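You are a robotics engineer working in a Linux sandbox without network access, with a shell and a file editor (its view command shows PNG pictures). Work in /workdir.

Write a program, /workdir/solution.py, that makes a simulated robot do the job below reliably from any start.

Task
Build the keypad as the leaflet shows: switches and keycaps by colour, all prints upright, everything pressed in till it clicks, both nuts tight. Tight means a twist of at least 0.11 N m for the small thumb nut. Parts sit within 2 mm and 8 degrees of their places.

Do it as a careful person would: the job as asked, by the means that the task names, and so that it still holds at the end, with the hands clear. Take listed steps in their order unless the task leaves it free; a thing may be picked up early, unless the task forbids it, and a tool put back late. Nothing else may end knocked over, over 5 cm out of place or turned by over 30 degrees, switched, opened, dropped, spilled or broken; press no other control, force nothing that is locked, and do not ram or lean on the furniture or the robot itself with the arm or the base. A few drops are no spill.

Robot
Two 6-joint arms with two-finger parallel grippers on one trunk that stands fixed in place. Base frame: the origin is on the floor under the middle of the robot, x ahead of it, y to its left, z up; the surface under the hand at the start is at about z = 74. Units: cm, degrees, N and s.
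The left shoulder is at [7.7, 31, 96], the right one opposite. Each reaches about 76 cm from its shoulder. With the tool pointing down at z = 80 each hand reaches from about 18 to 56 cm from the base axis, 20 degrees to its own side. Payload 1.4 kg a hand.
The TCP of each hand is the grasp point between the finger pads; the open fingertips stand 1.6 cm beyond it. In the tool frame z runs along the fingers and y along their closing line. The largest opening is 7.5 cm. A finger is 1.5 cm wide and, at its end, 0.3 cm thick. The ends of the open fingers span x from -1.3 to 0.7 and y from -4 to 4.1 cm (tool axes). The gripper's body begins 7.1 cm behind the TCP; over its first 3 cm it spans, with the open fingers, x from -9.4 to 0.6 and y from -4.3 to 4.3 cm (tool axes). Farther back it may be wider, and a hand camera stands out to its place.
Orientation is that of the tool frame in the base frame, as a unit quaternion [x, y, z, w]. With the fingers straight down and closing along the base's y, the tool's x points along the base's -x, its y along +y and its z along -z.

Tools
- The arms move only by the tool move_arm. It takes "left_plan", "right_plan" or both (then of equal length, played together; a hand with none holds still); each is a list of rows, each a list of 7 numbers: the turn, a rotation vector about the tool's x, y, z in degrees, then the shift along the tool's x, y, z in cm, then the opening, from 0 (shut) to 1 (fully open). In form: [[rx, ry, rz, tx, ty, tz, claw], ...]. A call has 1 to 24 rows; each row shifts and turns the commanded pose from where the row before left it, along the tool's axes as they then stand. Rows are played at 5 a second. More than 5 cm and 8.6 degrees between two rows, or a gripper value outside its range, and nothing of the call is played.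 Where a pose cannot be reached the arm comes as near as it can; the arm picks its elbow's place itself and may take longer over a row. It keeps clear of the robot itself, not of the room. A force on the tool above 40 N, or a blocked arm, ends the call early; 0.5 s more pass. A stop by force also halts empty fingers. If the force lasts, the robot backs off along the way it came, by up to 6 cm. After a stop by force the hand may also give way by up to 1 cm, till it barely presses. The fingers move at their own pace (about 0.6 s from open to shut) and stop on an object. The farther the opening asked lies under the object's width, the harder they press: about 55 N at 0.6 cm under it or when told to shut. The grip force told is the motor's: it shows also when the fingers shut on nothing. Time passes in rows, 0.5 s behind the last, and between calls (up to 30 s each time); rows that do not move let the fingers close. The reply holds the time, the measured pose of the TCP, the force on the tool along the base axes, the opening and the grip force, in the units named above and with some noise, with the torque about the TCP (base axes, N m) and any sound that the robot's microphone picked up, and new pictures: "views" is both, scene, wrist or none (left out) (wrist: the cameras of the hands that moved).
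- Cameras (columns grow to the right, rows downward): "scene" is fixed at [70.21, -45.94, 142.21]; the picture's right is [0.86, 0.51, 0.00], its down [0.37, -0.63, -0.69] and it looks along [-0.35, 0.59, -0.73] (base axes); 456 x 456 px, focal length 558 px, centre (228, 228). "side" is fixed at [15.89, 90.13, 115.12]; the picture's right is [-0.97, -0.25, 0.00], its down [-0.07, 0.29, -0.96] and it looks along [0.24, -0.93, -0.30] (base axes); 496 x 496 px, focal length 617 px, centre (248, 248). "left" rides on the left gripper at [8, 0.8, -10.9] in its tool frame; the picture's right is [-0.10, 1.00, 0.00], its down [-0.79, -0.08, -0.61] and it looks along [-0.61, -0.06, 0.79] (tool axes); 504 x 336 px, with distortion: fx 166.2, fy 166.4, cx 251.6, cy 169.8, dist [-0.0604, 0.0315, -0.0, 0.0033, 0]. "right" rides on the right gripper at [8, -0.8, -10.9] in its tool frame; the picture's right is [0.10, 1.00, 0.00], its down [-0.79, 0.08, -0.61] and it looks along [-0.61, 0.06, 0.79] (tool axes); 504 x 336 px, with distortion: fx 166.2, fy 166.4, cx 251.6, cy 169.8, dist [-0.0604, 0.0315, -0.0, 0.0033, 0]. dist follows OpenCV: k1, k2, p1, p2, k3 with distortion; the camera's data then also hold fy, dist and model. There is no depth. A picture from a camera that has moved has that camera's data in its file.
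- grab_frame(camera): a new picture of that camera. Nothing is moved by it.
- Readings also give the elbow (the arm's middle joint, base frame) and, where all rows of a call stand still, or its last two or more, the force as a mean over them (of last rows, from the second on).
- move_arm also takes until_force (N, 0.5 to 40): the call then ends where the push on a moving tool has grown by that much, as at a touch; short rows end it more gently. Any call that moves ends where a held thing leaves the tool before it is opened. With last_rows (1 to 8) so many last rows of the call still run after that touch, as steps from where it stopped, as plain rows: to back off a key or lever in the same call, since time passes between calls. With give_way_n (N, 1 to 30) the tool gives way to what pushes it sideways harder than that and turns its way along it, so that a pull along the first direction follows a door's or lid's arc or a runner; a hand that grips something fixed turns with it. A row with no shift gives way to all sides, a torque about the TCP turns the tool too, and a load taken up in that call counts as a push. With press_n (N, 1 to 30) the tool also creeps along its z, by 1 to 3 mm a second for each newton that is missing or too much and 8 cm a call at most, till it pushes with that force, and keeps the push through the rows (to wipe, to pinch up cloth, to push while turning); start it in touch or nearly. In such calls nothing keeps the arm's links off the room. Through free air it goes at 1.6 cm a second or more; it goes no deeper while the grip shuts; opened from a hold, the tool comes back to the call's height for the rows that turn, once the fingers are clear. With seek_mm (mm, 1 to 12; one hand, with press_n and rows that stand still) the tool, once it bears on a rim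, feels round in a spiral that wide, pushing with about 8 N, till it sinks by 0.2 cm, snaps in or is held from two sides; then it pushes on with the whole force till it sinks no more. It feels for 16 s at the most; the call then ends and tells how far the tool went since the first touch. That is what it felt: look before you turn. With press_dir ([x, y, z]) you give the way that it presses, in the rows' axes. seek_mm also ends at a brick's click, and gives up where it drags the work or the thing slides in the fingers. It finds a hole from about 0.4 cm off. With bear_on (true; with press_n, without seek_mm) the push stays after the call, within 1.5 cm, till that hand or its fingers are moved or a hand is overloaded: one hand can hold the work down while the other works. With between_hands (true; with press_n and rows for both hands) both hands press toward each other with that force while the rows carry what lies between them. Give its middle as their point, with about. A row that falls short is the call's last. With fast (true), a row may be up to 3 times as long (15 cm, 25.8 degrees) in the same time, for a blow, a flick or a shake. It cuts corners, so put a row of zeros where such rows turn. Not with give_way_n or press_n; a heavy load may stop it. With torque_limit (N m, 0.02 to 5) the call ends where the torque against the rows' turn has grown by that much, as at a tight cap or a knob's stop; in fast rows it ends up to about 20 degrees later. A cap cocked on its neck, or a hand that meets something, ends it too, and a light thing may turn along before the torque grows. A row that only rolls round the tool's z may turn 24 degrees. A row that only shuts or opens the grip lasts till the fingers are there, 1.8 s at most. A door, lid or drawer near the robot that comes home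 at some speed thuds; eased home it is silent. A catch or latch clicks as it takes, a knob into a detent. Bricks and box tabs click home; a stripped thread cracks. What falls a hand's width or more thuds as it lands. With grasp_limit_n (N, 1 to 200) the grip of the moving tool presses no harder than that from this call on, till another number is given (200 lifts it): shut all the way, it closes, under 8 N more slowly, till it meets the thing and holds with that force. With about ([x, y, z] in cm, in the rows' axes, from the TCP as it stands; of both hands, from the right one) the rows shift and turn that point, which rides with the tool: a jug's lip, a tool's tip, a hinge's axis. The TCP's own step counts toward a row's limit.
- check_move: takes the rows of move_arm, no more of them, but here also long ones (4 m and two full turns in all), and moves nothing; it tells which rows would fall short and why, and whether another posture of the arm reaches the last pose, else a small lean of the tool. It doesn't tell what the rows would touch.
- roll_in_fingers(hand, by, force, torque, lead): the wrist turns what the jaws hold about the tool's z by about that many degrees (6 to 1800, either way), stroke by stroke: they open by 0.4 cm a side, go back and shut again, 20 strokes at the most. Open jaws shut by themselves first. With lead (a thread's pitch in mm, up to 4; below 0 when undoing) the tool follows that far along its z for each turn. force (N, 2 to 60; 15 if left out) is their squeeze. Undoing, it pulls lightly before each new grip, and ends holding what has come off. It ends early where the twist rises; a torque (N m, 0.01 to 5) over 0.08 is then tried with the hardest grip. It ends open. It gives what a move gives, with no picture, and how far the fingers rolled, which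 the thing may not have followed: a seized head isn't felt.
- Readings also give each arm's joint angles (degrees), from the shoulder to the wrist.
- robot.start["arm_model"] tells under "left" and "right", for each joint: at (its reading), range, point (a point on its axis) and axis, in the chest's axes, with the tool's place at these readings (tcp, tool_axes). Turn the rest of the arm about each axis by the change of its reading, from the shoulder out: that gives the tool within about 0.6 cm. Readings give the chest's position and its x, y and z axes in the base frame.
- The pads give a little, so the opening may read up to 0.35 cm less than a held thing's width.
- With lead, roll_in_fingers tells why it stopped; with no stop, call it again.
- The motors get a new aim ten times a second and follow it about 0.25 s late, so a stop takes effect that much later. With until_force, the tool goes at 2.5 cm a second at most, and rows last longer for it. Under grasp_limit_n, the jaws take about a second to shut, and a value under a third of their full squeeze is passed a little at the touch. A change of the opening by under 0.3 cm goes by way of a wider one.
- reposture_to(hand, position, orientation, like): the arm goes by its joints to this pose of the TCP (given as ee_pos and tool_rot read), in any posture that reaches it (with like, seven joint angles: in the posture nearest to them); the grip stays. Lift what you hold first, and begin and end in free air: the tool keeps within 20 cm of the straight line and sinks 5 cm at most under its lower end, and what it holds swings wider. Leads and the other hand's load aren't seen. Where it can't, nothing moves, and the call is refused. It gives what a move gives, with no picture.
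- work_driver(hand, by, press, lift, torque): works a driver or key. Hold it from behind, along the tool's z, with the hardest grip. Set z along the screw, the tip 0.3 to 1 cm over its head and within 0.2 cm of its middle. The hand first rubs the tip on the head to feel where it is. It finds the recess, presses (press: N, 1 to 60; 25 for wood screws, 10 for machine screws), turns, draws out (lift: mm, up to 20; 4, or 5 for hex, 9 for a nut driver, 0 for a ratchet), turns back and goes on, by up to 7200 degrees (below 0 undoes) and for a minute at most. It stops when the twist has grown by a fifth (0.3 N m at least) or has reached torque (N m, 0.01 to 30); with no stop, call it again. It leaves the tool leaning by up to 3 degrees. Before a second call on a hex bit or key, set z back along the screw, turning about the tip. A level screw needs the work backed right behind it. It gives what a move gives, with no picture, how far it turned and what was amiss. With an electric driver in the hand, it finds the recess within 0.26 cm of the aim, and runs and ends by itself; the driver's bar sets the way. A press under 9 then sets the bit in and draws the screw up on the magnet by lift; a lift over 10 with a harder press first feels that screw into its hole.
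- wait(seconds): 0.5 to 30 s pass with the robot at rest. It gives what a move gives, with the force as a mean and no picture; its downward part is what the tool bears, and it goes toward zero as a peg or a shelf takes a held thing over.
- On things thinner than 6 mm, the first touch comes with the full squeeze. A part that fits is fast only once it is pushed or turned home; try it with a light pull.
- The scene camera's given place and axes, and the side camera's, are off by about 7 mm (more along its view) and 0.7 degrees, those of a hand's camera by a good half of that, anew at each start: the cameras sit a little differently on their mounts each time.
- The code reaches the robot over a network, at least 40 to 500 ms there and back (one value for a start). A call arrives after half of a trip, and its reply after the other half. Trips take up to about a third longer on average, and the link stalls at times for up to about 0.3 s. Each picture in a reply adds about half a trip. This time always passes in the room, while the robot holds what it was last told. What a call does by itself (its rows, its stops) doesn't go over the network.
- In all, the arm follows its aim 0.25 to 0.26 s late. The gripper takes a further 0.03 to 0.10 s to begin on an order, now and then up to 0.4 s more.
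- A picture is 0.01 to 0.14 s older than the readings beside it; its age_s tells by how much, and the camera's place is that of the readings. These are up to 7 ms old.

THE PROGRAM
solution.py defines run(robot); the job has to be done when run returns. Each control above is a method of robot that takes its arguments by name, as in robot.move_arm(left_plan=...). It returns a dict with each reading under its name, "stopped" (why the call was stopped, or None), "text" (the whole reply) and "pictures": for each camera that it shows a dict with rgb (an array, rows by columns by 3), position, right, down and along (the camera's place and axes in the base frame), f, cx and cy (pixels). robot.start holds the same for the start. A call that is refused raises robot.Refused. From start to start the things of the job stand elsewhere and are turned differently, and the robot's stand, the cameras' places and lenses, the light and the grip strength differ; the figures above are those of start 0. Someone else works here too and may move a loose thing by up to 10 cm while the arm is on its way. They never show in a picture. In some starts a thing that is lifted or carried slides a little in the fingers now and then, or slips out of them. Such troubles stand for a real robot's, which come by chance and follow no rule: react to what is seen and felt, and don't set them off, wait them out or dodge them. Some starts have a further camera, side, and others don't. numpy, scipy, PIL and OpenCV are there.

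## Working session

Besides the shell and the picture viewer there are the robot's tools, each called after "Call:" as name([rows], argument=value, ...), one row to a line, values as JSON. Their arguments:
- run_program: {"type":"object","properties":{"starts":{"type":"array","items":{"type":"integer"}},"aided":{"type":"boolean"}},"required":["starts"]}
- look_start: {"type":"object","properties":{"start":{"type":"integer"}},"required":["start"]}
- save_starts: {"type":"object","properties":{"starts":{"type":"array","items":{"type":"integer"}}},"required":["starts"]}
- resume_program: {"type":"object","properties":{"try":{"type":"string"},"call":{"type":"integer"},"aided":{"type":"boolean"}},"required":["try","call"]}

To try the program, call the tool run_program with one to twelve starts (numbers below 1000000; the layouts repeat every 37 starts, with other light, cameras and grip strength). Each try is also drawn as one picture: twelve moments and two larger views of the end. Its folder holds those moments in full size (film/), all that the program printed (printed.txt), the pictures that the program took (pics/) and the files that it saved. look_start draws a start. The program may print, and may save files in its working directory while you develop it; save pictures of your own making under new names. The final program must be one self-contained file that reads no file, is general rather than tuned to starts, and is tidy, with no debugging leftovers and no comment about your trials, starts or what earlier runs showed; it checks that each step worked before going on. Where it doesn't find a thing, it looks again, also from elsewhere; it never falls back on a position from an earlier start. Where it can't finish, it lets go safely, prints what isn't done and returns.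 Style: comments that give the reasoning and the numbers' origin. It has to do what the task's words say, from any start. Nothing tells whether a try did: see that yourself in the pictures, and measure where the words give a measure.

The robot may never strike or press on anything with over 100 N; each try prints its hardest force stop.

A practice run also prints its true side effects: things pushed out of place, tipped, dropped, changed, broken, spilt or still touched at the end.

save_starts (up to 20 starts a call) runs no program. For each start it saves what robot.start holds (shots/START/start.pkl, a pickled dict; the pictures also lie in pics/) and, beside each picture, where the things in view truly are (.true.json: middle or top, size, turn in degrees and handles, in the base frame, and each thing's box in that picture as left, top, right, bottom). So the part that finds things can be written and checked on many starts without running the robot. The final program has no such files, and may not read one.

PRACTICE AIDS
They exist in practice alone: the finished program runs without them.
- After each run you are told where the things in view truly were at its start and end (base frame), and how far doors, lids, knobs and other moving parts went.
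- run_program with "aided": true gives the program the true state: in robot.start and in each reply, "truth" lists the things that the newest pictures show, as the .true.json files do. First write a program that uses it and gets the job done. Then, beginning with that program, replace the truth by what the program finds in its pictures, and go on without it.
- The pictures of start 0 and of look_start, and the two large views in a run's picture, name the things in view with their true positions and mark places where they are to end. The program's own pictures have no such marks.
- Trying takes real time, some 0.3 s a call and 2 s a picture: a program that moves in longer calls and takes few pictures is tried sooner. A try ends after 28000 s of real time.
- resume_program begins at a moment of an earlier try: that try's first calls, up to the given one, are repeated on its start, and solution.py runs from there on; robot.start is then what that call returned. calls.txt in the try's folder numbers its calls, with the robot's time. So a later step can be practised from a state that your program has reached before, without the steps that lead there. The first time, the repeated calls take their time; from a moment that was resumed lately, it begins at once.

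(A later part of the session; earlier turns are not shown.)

Call:
resume_program(try="026_start28", call=688, aided=true)

```text
start 28: the program ran to its end; ended at 1107 s after 59 calls; force stops 0; side effects: none; picture: runs/032_start28/film.png
truly, at the start (base frame, cm): keypad base middle [41.4, 4.3, 75.7], turned -87.0 degrees; keypad circuit board middle [24.7, 1.8, 76.2], turned -118.0 degrees; switch plate middle [33.4, -15.6, 75.4], turned -20.0 degrees; small thumb nut middle [55.8, 18.7, 74.5], turned 94.0 degrees; black knob middle [56.8, 25.2, 74.7], turned -171.0 degrees; small thumb nut middle [56.9, -17.0, 74.5], turned -64.0 degrees; black knob middle [53.9, 3.8, 74.7], turned -172.0 degrees; blue display module middle [58.1, -3.8, 74.6], turned 145.0 degrees; purple controller module middle [52.1, -1.4, 74.8], turned -144.0 degrees; blue key switch middle [52.6, 22.7, 74.8], turned 138.0 degrees; blue keycap middle [51.2, -7.7, 74.5], turned -50.0 degrees; green key switch middle [37.2, 19.3, 74.8], turned 95.0 degrees; green keycap middle [34.7, -10.0, 74.5], turned -79.0 degrees; yellow key switch middle [50.1, 13.9, 74.8], turned 116.0 degrees; yellow keycap middle [35.6, -6.2, 74.5], turned 81.0 degrees; orange key switch middle [44.3, 16.7, 74.8], turned -110.0 degrees
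truly, at the end (base frame, cm): keypad base middle [41.4, 4.3, 75.7], turned -87.0 degrees; keypad circuit board middle [41.4, 4.3, 76.8], turned -87.0 degrees; switch plate middle [41.4, 4.3, 76.2], turned -87.0 degrees; small thumb nut middle [39.5, 11.6, 77.0], turned 86.0 degrees; black knob middle [56.8, 25.2, 74.7], turned -171.0 degrees; small thumb nut middle [36.5, -3.6, 74.5], turned -42.0 degrees; black knob middle [53.9, 3.8, 74.7], turned -172.0 degrees; blue display module middle [42.8, 6.6, 76.6], turned -86.0 degrees; purple controller module middle [43.0, 2.1, 76.8], turned -87.0 degrees; blue keycap middle [39.6, 9.0, 77.7], turned -87.0 degrees; green keycap middle [39.7, 7.1, 77.7], turned -87.0 degrees; yellow key switch middle [39.8, 5.2, 76.7], turned 3.0 degrees; yellow keycap middle [39.8, 5.2, 77.7], turned -88.0 degrees; orange key switch middle [44.3, 16.7, 74.8], turned -110.0 degrees; orange keycap middle [55.8, -9.2, 74.5], turned -2.0 degrees; red key switch middle [30.8, 17.7, 74.8], turned 35.0 degrees
```

```bash
cd /workdir; cat runs/032_start28/log.txt | cut -c1-330
```

```text
  TRUE [('yellow key switch', [-1.0, -1.5], 2.1, 90, 0), ('yellow keycap', [-1.0, -1.5], 3.3, 0, 0)]
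  lowered 0 [-0.21 -0.22 -0.03] [ 0.18 -0.14  0.07]
  lowered 1 [ 0.02 -0.12 -0.04] [ 0.03 -0.03 -0.01]
gripped 1.70 
  press 6 -0.21 [-0.04 -0.05] [-0.2  0.9  4.1] 
  press 20 -0.43 [-0.11 -0.04] [-0.8 -0.5 19.1] 
   tilt 0 [-0.85 -6.9  -0.39] [ 2.11 -0.75  4.86] [ 0.5 -0.9 20.2] [0.04, 0.12, 0.0] 1.70 
   tilt 1 [-0.4  -8.82 -0.17] [ 2.02 -0.73  4.86] [-0.2  0.6 20.8] [0.0, 0.13, -0.02] 1.70 
   tilt 2 [ -0.45 -11.1   -0.5 ] [ 1.96 -0.72  4.85] [-1.5  0.5 20.9] [0.01, 0.15, -0.03] 1.70 
   tilt 3 [  0.33 -13.16  -0.29] [ 1.88 -0.71  4.84] [-1.6 -0.6 21.7] [0.01, 0.11, -0.06] 1.70 
   tilt 4 [  0.29 -15.12  -0.12] [ 1.84 -0.7   4.83] [-1.4  1.1 20.6] [0.01, 0.11, 0.01] 1.70 
   tilt 5 [  0.74 -17.54  -0.38] [ 1.77 -0.75  4.81] [-3.2  1.1 21.1] [-0.04, 0.11, -0.03] 1.70 
   tilt 6 [  1.36 -19.63  -0.32] [ 1.72 -0.76  4.77] [-3.  -0.1 21.8] [-0.04, 0.11, 0.0] 1.70 
   tilt 7 [  1.24 -21.84  -0.38] [ 1.6  -0.76  4.76] [-3.7  0.5 22.1] [-0.05, 0.1, 0.0] 1.70 
   tilt 8 [  1.51 -23.63  -0.31] [ 1.54 -0.71  4.72] [-5.  -1.  20.3] [-0.02, 0.04, 0.02] 1.70 
  TRUE [('blue keycap', [-4.8, -1.6], 3.1, 0, 0), ('green keycap', [-2.9, -1.6], 3.1, 0, 0), ('yellow key switch', [-1.0, -1.6], 1.9, 90, 20), ('yellow keycap', [-1.0, -2.0], 2.9, -1, 21)]
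back 
  TRUE [('yellow key switch', [-1.1, -1.4], 1.9, 90, 3), ('yellow keycap', [-1.0, -1.6], 3.0, -1, 4)]
rose 
  TRUE [('blue keycap', [-4.8, -1.6], 3.1, 0, 0), ('green keycap', [-2.9, -1.6], 3.1, 0, 0), ('yellow key switch', [-1.0, -1.5], 2.5, 90, 4), ('yellow keycap', [-1.0, -1.6], 3.7, -1, 4)]
  lowered 0 [-0. -0.  0.] [-0.02 -0.06 -0.02]
  press 4 -0.16 [-0.04 -0.01] [-1.1  0.5  3.6] 
  TRUE [('yellow key switch', [-1.0, -1.6], 1.9, 90, 3), ('yellow keycap', [-1.0, -1.6], 3.1, -1, 4)]
open 
  TRUE [('yellow key switch', [-1.0, -1.6], 2.0, 90, 0), ('yellow keycap', [-1.0, -1.6], 3.1, -1, 0)]
  lowered 0 [ 0.03  0.06 -0.2 ] [-0.12 -0.1   0.08]
   poke 8 yellow cap [ 0.07 -0.01  0.01] F [-1.   0.8  6.5]  [n 43 t 1088 real 78 cpu 1 loose 0]
   poke 14 yellow cap [0.16 0.03 0.1 ] F [ 0.3  0.1 14.9]  [n 44 t 1090 real 80 cpu 1 loose 0]
   poke 20 yellow cap [0.21 0.05 0.18] F [-0.6 -0.3 20. ]  [n 45 t 1091 real 83 cpu 1 loose 0]
  TRUE [('yellow key switch', [-1.0, -1.6], 2.0, 90, 0), ('yellow keycap', [-1.0, -1.6], 3.1, -1, 0)]
  lowered 0 [0.19 0.07 0.13] [-0.03  0.04  0.04]
   poke 8 yellow cap [0.11 0.02 0.02] F [-0.4 -0.1  9. ]  [n 54 t 1101 real 94 cpu 1 loose 0]
   poke 14 yellow cap [0.16 0.01 0.11] F [ 0.9 -1.2 14. ]  [n 55 t 1102 real 97 cpu 1 loose 0]
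   poke 20 yellow cap [ 0.14 -0.05  0.21] F [-1.   0.3 18. ]  [n 56 t 1104 real 99 cpu 1 loose 0]
  TRUE [('yellow key switch', [-1.0, -1.6], 2.0, 90, 0), ('yellow keycap', [-1.0, -1.6], 3.1, -1, 0)]
```

```bash
cd /workdir; for s in 24 31 28; do echo "== $s"; awk '/PART brass nut|PART nut/,/PART display/' runs/026_start$s/log.txt | grep -E "PART|SCREW|turned|stopped [0-9]|twist|back|IN |TRUTH|GAVE|press|TROUB" | sed -e 's/real [0-9]* cpu [0-9]* loose 0//' -e 's/stopped in row/row/' -e 's/; the commanded pose is now the measured one//' | cut -c1-150 | awk '/SCREW/{c++} {print}' | head -75; done
```

```text
== 24
PART nut [42.28 14.83 74.01 yaw -0.0 tilt 0.0] votes [0.] [n 107 t 193 ]
   press sunk 0.49 of 0.42 F [-0.2 -0.5  5.4] 
  IN nut left residual [0.   0.05 0.17] [-0.    0.05 -0.17] [n 133 t 224 ]
  TRUTH [('small thumb nut', [-7.4, -1.5], 2.9, -151, 0)] base [36.  -2.2] -90
SCREW left 0 232 [n 138 t 229 ]
   turned 224 w 1.51 [0.09 0.06 0.16] -0.64 T [-0.06, -0.04, -0.03]  [n 146 t 246 ]
   back [ 0.2  -0.11  0.06] offset [0.  0.  0.3]
   turned 448 w 1.47 [-0.1  -0.05  0.06] -0.53 T [0.01, -0.03, 0.01]  [n 151 t 260 ]
   back [0.14 0.1  0.05] offset [ 0.12 -0.07  0.34]
   turned 672 w 1.43 [-0.05 -0.07 -0.01] -0.30 T [-0.06, 0.1, 0.04]  [n 156 t 274 ]
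   back [-0.11 -0.04  0.07] offset [ 0.2  -0.01  0.36]
   turned 896 w 1.43 [0.08 0.01 0.01] -0.41 T [-0.03, 0.03, -0.02]  [n 161 t 288 ]
   back [-0.01  0.02 -0.02] offset [ 0.14 -0.03  0.4 ]
   turned 1120 w 1.43 [0.14 0.05 0.03] -0.41 T [-0.19, -0.03, 0.02]  [n 166 t 302 ]
   back [ 0.09  0.05 -0.09] offset [ 0.13 -0.02  0.39]
   turned 1344 w 1.43 [-0.06 -0.1   0.  ] -0.53 T [-0.09, -0.03, 0.06]  [n 171 t 316 ]
   back [-0.07 -0.05  0.1 ] offset [0.19 0.01 0.34]
   turned 1568 w 1.43 [0.09 0.04 0.06] -0.52 T [-0.1, 0.01, 0.05]  [n 176 t 329 ]
   back [-0.04 -0.02 -0.01] offset [ 0.14 -0.02  0.4 ]
   turned 1792 w 1.43 [ 0.05 -0.01 -0.08] -0.41 T [-0.03, -0.01, 0.03]  [n 181 t 343 ]
   back [-0.   -0.06  0.08] offset [ 0.12 -0.03  0.39]
   turned 2016 w 1.43 [ 0.02 -0.01  0.01] -0.42 T [-0.07, -0.06, 0.03]  [n 186 t 357 ]
   back [-0.03  0.01  0.02] offset [ 0.11 -0.07  0.44]
  stopped 2016 row 7 (left hand): the torque grew by the amount asked T [-0.01, -0.01, 0.06]  [n 192 t 379 ]
  twist row 4 (left hand): the torque grew by the amount asked T [0.05, 0.06, -0.06] at 14.69 
  TRUTH [('small thumb nut', [-7.4, -1.5], 2.4, 154, 0)] base [36.  -2.2] -90
PART nut [44.49 -19.44 74.00 yaw -0.0 tilt 0.0] votes [0.] [n 208 t 399 ]
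   press sunk 0.45 of 0.42 F [1.1 0.7 6.3] 
  IN nut right residual [0.2  0.04 0.13] [-0.13 -0.15 -0.13] [n 237 t 437 ]
  TRUTH [('small thumb nut', [7.4, -1.5], 2.9, -11, 0)] base [36.  -2.2] -90
SCREW right 0 240 [n 242 t 442 ]
   turned 232 w 1.43 [ 0.16 -0.01  0.04] -0.56 T [-0.1, 0.03, 0.02]  [n 253 t 463 ]
   back [ 0.55 -0.18 -0.06] offset [0.  0.  0.3]
  stopped 232 None T [0.02, 0.02, 0.01]  [n 255 t 468 ]
  TRUTH [('small thumb nut', [7.4, -1.5], 2.8, 128, 0)] base [36.  -2.2] -90
SCREW right 0 240 [n 259 t 471 ]
   turned 464 w 1.43 [ 0.2  -0.16  0.21] -0.80 T [-0.09, 0.03, 0.04]  [n 267 t 487 ]
   back [ 0.72 -0.13  0.02] offset [0.  0.  0.3]
  stopped 464 None T [-0.02, -0.01, -0.03]  [n 269 t 492 ]
  TRUTH [('small thumb nut', [7.4, -1.5], 2.8, -98, 0)] base [36.  -2.2] -90
SCREW right 0 240 [n 273 t 495 ]
   turned 696 w 1.43 [ 0.23 -0.18  0.18] -0.54 T [0.02, -0.06, 0.02]  [n 286 t 516 ]
   back [ 0.7  -0.1   0.02] offset [0.  0.  0.3]
  stopped 696 None T [-0.01, 0.02, -0.01]  [n 288 t 521 ]
  TRUTH [('small thumb nut', [7.4, -1.5], 2.7, 37, 0)] base [36.  -2.2] -90
SCREW right 0 240 [n 292 t 524 ]
   turned 928 w 1.43 [ 0.19 -0.13  0.1 ] -0.82 T [-0.11, 0.08, 0.02]  [n 304 t 544 ]
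   back [ 0.65 -0.19 -0.08] offset [0.  0.  0.3]
  stopped 928 None T [0.02, 0.04, -0.01]  [n 306 t 549 ]
  TRUTH [('small thumb nut', [7.4, -1.5], 2.7, 174, 0)] base [36.  -2.2] -90
SCREW right 0 240 [n 310 t 552 ]
   turned 1160 w 1.43 [ 0.15 -0.06  0.18] -0.69 T [-0.06, 0.02, 0.06]  [n 321 t 572 ]
   back [ 0.66 -0.15 -0.1 ] offset [0.  0.  0.3]
  stopped 1160 None T [0.02, -0.02, 0.0]  [n 323 t 576 ]
  TRUTH [('small thumb nut', [7.4, -1.5], 2.7, -51, 0)] base [36.  -2.2] -90
SCREW right 0 240 [n 327 t 580 ]
   turned 1392 w 1.43 [ 0.26 -0.2   0.21] -0.72 T [-0.04, 0.0, 0.0]  [n 337 t 598 ]
   back [ 0.6  -0.13 -0.01] offset [0.  0.  0.3]
  stopped 1392 None T [0.0, 0.03, -0.01]  [n 339 t 603 ]
  TRUTH [('small thumb nut', [7.4, -1.5], 2.6, 83, 0)] base [36.  -2.2] -90
SCREW right 0 240 [n 343 t 606 ]
   turned 1624 w 1.45 [ 0.22 -0.25  0.07] -0.69 T [0.03, -0.08, 0.05]  [n 355 t 627 ]
   back [ 0.6  -0.19 -0.04] offset [0.  0.  0.3]
  stopped 1624 None T [0.01, 0.02, 0.0]  [n 357 t 632 ]
  TRUTH [('small thumb nut', [7.4, -1.5], 2.6, -141, 0)] base [36.  -2.2] -90
SCREW right 0 240 [n 361 t 635 ]
   turned 1856 w 1.43 [ 0.27 -0.12  0.17] -0.72 T [-0.06, -0.03, 0.02]  [n 369 t 651 ]
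   back [ 0.59 -0.19 -0.08] offset [0.  0.  0.3]
  stopped 1856 None T [-0.03, 0.03, -0.03]  [n 371 t 656 ]
  TRUTH [('small thumb nut', [7.4, -1.5], 2.5, -6, 0)] base [36.  -2.2] -90
GAVE UP nut brass the nut does not get tight
PART display [42.71 -2.97 73.97 yaw 117.4 tilt 0.3] votes [14.84  0.03] [n 374 t 659 ]
== 31
PART nut [56.44 -2.93 74.01 yaw 0.0 tilt 0.0] votes [0.] [n 124 t 215 ]
  TROUBLE the nut is not where it was [n 132 t 228 ]
PART nut [50.83 1.63 74.00 yaw -0.0 tilt 0.0] votes [0.] [n 133 t 230 ]
   press sunk 0.54 of 0.42 F [0.5 0.  6.4] 
  IN nut left residual [-0.27 -0.04  0.18] [ 0.25 -0.04 -0.22] [n 158 t 265 ]
  TRUTH [('small thumb nut', [-7.4, -1.5], 2.9, 45, 0)] base [42.4 10.2] -90
SCREW left 0 232 [n 163 t 270 ]
   turned 224 w 1.51 [0.03 0.06 0.07] -0.46 T [-0.02, 0.07, 0.02]  [n 171 t 289 ]
   back [0.09 0.03 0.01] offset [0.  0.  0.3]
   turned 448 w 1.51 [0.02 0.06 0.05] -0.46 T [-0.02, -0.01, 0.03]  [n 176 t 303 ]
   back [0.17 0.01 0.12] offset [0.05 0.02 0.31]
   turned 672 w 1.48 [0.03 0.05 0.09] -0.46 T [-0.05, 0.0, 0.0]  [n 181 t 317 ]
   back [ 0.04 -0.01 -0.06] offset [0.16 0.03 0.38]
   turned 896 w 1.42 [ 0.12  0.15 -0.01] -0.46 T [-0.02, 0.05, 0.0]  [n 186 t 332 ]
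   back [-0.06  0.02  0.08] offset [0.18 0.02 0.34]
   turned 1120 w 1.42 [0.05 0.06 0.05] -0.46 T [-0.06, -0.03, -0.01]  [n 191 t 346 ]
   back [-0.07 -0.09 -0.02] offset [0.15 0.03 0.39]
   turned 1344 w 1.42 [ 0.09  0.15 -0.04] -0.56 T [-0.07, -0.05, -0.05]  [n 196 t 360 ]
   back [ 0.12 -0.01 -0.1 ] offset [ 0.1  -0.02  0.38]
   turned 1568 w 1.43 [ 0.02  0.06 -0.07] -0.46 T [-0.09, -0.08, 0.03]  [n 201 t 374 ]
   back [-0.11  0.05  0.05] offset [ 0.17 -0.03  0.33]
   turned 1792 w 1.43 [0.06 0.11 0.02] -0.46 T [-0.05, 0.04, 0.01]  [n 206 t 389 ]
   back [-0.03  0.15  0.08] offset [0.11 0.   0.35]
   turned 2016 w 1.43 [-0.01 -0.02  0.13] -0.41 T [-0.09, -0.02, 0.02]  [n 211 t 403 ]
   back [ 0.09 -0.06  0.  ] offset [0.09 0.09 0.4 ]
  stopped 2016 row 7 (left hand): the torque grew by the amount asked T [0.02, 0.09, 0.03]  [n 217 t 427 ]
  twist row 4 (left hand): the torque grew by the amount asked T [0.02, -0.03, -0.01] at 14.99 
  TRUTH [('small thumb nut', [-7.4, -1.4], 2.4, -10, 0)] base [42.4 10.2] -89
PART nut [61.47 23.40 74.01 yaw 0.0 tilt 0.0] votes [0.] [n 228 t 441 ]
PART nut [42.02 22.06 74.00 yaw -0.5 tilt 0.0] votes [0.] [n 250 t 471 ]
   press sunk 0.49 of 0.42 F [ 1.  -0.6  5.8] 
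  IN nut left residual [-0.03 -0.13  0.17] [ 0.02 -0.13 -0.17] [n 269 t 497 ]
  TRUTH [('small thumb nut', [7.4, -1.4], 2.9, 147, 0)] base [42.4 10.2] -90
SCREW right 0 240 [n 276 t 507 ]
   turned 232 w 1.44 [ 0.21 -0.3   0.4 ] -1.18 T [0.0, -0.01, 0.06]  [n 283 t 523 ]
   back [-0.9   0.32  0.17] offset [0.  0.  0.3]
  stopped 232 None T [0.02, -0.01, -0.08]  [n 285 t 528 ]
  TRUTH [('small thumb nut', [7.4, -1.4], 2.8, -88, 0)] base [42.4 10.2] -90
SCREW right 0 240 [n 289 t 532 ]
   turned 464 w 1.42 [0.03 0.04 0.26] -0.70 T [-0.02, 0.01, 0.0]  [n 301 t 553 ]
   back [-0.85  0.32  0.24] offset [0.  0.  0.3]
  stopped 464 None T [0.03, 0.01, -0.02]  [n 303 t 558 ]
  TRUTH [('small thumb nut', [7.4, -1.4], 2.8, 45, 0)] base [42.4 10.2] -90
SCREW right 0 240 [n 307 t 561 ]
   turned 696 w 1.42 [0.07 0.02 0.39] -0.86 T [0.03, -0.03, 0.01]  [n 318 t 581 ]
   back [-0.94  0.32  0.24] offset [0.  0.  0.3]
  stopped 696 None T [-0.02, -0.01, 0.01]  [n 320 t 586 ]
  TRUTH [('small thumb nut', [7.4, -1.4], 2.7, -180, 0)] base [42.4 10.2] -90
SCREW right 0 240 [n 324 t 590 ]
   turned 928 w 1.42 [0.11 0.04 0.5 ] -1.06 T [0.09, -0.08, 0.04]  [n 332 t 607 ]
   back [-0.8   0.26  0.26] offset [0.  0.  0.3]
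  stopped 928 None T [0.01, -0.03, -0.04]  [n 334 t 612 ]
  TRUTH [('small thumb nut', [7.4, -1.4], 2.7, -44, 0)] base [42.4 10.2] -90
SCREW right 0 240 [n 338 t 615 ]
   turned 1160 w 1.42 [0.1  0.   0.52] -1.25 T [0.03, -0.14, 0.03]  [n 346 t 632 ]
   back [-0.79  0.23  0.27] offset [0.  0.  0.3]
  stopped 1160 None T [0.0, -0.01, -0.01]  [n 348 t 638 ]
  TRUTH [('small thumb nut', [7.4, -1.4], 2.6, 91, 0)] base [42.4 10.2] -90
SCREW right 0 240 [n 352 t 641 ]
   turned 1392 w 1.44 [ 0.1  -0.08  0.52] -1.19 T [0.03, -0.12, 0.03]  [n 359 t 658 ]
   back [-0.8   0.31  0.27] offset [0.  0.  0.3]
  stopped 1392 None T [-0.03, -0.02, -0.03]  [n 361 t 663 ]
  TRUTH [('small thumb nut', [7.4, -1.4], 2.6, -134, 0)] base [42.4 10.2] -90
SCREW right 0 240 [n 365 t 666 ]
   turned 1624 w 1.43 [0.03 0.06 0.55] -0.63 T [-0.1, -0.05, -0.01]  [n 372 t 683 ]
   back [-0.74  0.3   0.34] offset [0.  0.  0.3]
  stopped 1624 None T [0.03, -0.03, -0.03]  [n 374 t 688 ]
  TRUTH [('small thumb nut', [7.4, -1.4], 2.6, 0, 0)] base [42.4 10.2] -90
SCREW right 0 240 [n 378 t 691 ]
   turned 1856 w 1.43 [ 0.07 -0.06  0.4 ] -0.85 T [0.01, 0.02, 0.05]  [n 387 t 710 ]
   back [-0.04 -0.65  0.37] offset [0.  0.  0.3]
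  stopped 1856 None T [0.01, 0.02, 0.01]  [n 389 t 714 ]
  TRUTH [('small thumb nut', [7.4, -1.4], 2.5, 136, 0)] base [42.4 10.2] -90
GAVE UP nut brass the nut does not get tight
PART display [53.52 -7.98 73.98 yaw 120.5 tilt 0.1] votes [0.02 3.99] [n 392 t 718 ]
== 28
PART nut [56.00 19.45 74.01 yaw -0.0 tilt 0.0] votes [0.] [n 93 t 159 ]
   press sunk 0.49 of 0.42 F [-0.2 -0.6  5.6] 
  IN nut left residual [-0.04 -0.02  0.17] [ 0.04 -0.02 -0.17] [n 118 t 192 ]
  TRUTH [('small thumb nut', [-7.4, -1.4], 2.9, -154, 0)] base [41.4  4.3] -87
SCREW left 0 240 [n 123 t 196 ]
   turned 232 w 1.46 [ 0.08  0.04 -0.02] -0.36 T [0.03, 0.01, 0.03]  [n 130 t 216 ]
   back [ 0.08 -0.07  0.1 ] offset [0.  0.  0.3]
   turned 464 w 1.43 [0.12 0.04 0.09] -0.36 T [-0.02, -0.03, 0.02]  [n 135 t 230 ]
   back [ 0.11  0.02 -0.03] offset [ 0.05 -0.04  0.36]
   turned 696 w 1.43 [0.05 0.05 0.01] -0.36 T [-0.04, 0.06, -0.01]  [n 140 t 244 ]
   back [0.07 0.05 0.01] offset [ 0.11 -0.03  0.34]
   turned 928 w 1.43 [0.08 0.08 0.04] -0.36 T [0.04, 0.04, 0.0]  [n 145 t 258 ]
   back [-0.03  0.04  0.04] offset [0.15 0.   0.35]
   turned 1160 w 1.43 [0.15 0.08 0.1 ] -0.21 T [-0.04, -0.06, 0.04]  [n 150 t 273 ]
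   back [ 0.1  -0.01 -0.01] offset [0.13 0.03 0.38]
   turned 1392 w 1.43 [0.11 0.05 0.03] -0.22 T [-0.03, -0.05, 0.0]  [n 155 t 287 ]
   back [ 0.04 -0.05  0.05] offset [0.2  0.02 0.37]
   turned 1624 w 1.43 [0.09 0.03 0.08] -0.21 T [-0.06, -0.11, 0.03]  [n 160 t 301 ]
   back [-0.11  0.   -0.03] offset [ 0.22 -0.01  0.4 ]
   turned 1856 w 1.43 [ 0.11  0.04 -0.05] -0.36 T [-0.05, -0.13, 0.01]  [n 165 t 315 ]
   back [-0.01 -0.05 -0.02] offset [ 0.15 -0.    0.39]
   turned 2088 w 1.39 [0.06 0.02 0.  ] -0.36 T [-0.08, -0.18, -0.02]  [n 171 t 336 ]
   back [-0.03 -0.01  0.02] offset [ 0.15 -0.03  0.38]
  stopped 2088 row 16 (left hand): the torque grew by the amount asked T [-0.15, 0.09, -0.04]  [n 176 t 353 ]
  twist row 4 (left hand): the torque grew by the amount asked T [-0.01, -0.04, -0.04] at 14.89 
  TRUTH [('small thumb nut', [-7.4, -1.5], 2.4, 172, 0)] base [41.4  4.3] -87
PART nut [57.44 -16.36 74.01 yaw -0.0 tilt 0.0] votes [0.] [n 183 t 362 ]
   press sunk 0.26 of 0.42 F [-0.1 -0.1  7.2] 
  IN nut right residual [ 0.31 -0.57 -0.09] [ 0.33 -0.57  0.02] [n 210 t 399 ]
  TRUTH [] base [41.4  4.3] -87
SCREW right 0 232 [n 215 t 404 ]
GAVE UP nut brass the nut is not on its stud
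PART display [58.44 -3.03 73.97 yaw 146.0 tilt 0.1] votes [1.18 0.03] [n 225 t 420 ]
```

```bash
cd /workdir; ls; wc -l src/*.py exp/*.py; cat build.sh
```

```text
__pycache__
build.sh
exp
pics
runs
shots
solution.py
src
src_v1
start0
tools
v
   106 src/a_geom.py
    88 src/b_shapes.py
    93 src/c_parts.py
   151 src/d_shot.py
   266 src/e_arm.py
   205 src/f_world.py
   204 src/fa_find.py
    68 src/fb_terrain.py
   180 src/g_plan.py
   204 src/h_bench.py
   540 src/i_job.py
    16 exp/b1.py
    50 exp/base.py
    34 exp/d1.py
    16 exp/dbg.py
    38 exp/dev.py
    19 exp/e1.py
    28 exp/e2.py
    28 exp/e3.py
     2 exp/k1.py
     2 exp/k2.py
    23 exp/kin.py
    80 exp/p0.py
    20 exp/p1.py
    18 exp/p2.py
    18 exp/p3.py
    36 exp/p4.py
    19 exp/p5.py
    19 exp/p6.py
    71 exp/p7.py
    17 exp/p7a.py
    81 exp/p8.py
    32 exp/p9.py
    22 exp/q1.py
    72 exp/x1.py
    30 exp/x2.py
    39 exp/x3.py
    40 exp/x4.py
  2975 total
#!/bin/bash
# dev build: ./build.sh [extra files]; final build: ./build.sh final
cd /workdir
if [ "$1" = final ]; then cat $(ls src/*.py | LC_ALL=C sort) | grep -v '#D$' > solution.py
else cat $(ls src/*.py | LC_ALL=C sort) exp/dbg.py exp/dev.py "$@" > solution.py; fi
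python -m py_compile solution.py
```

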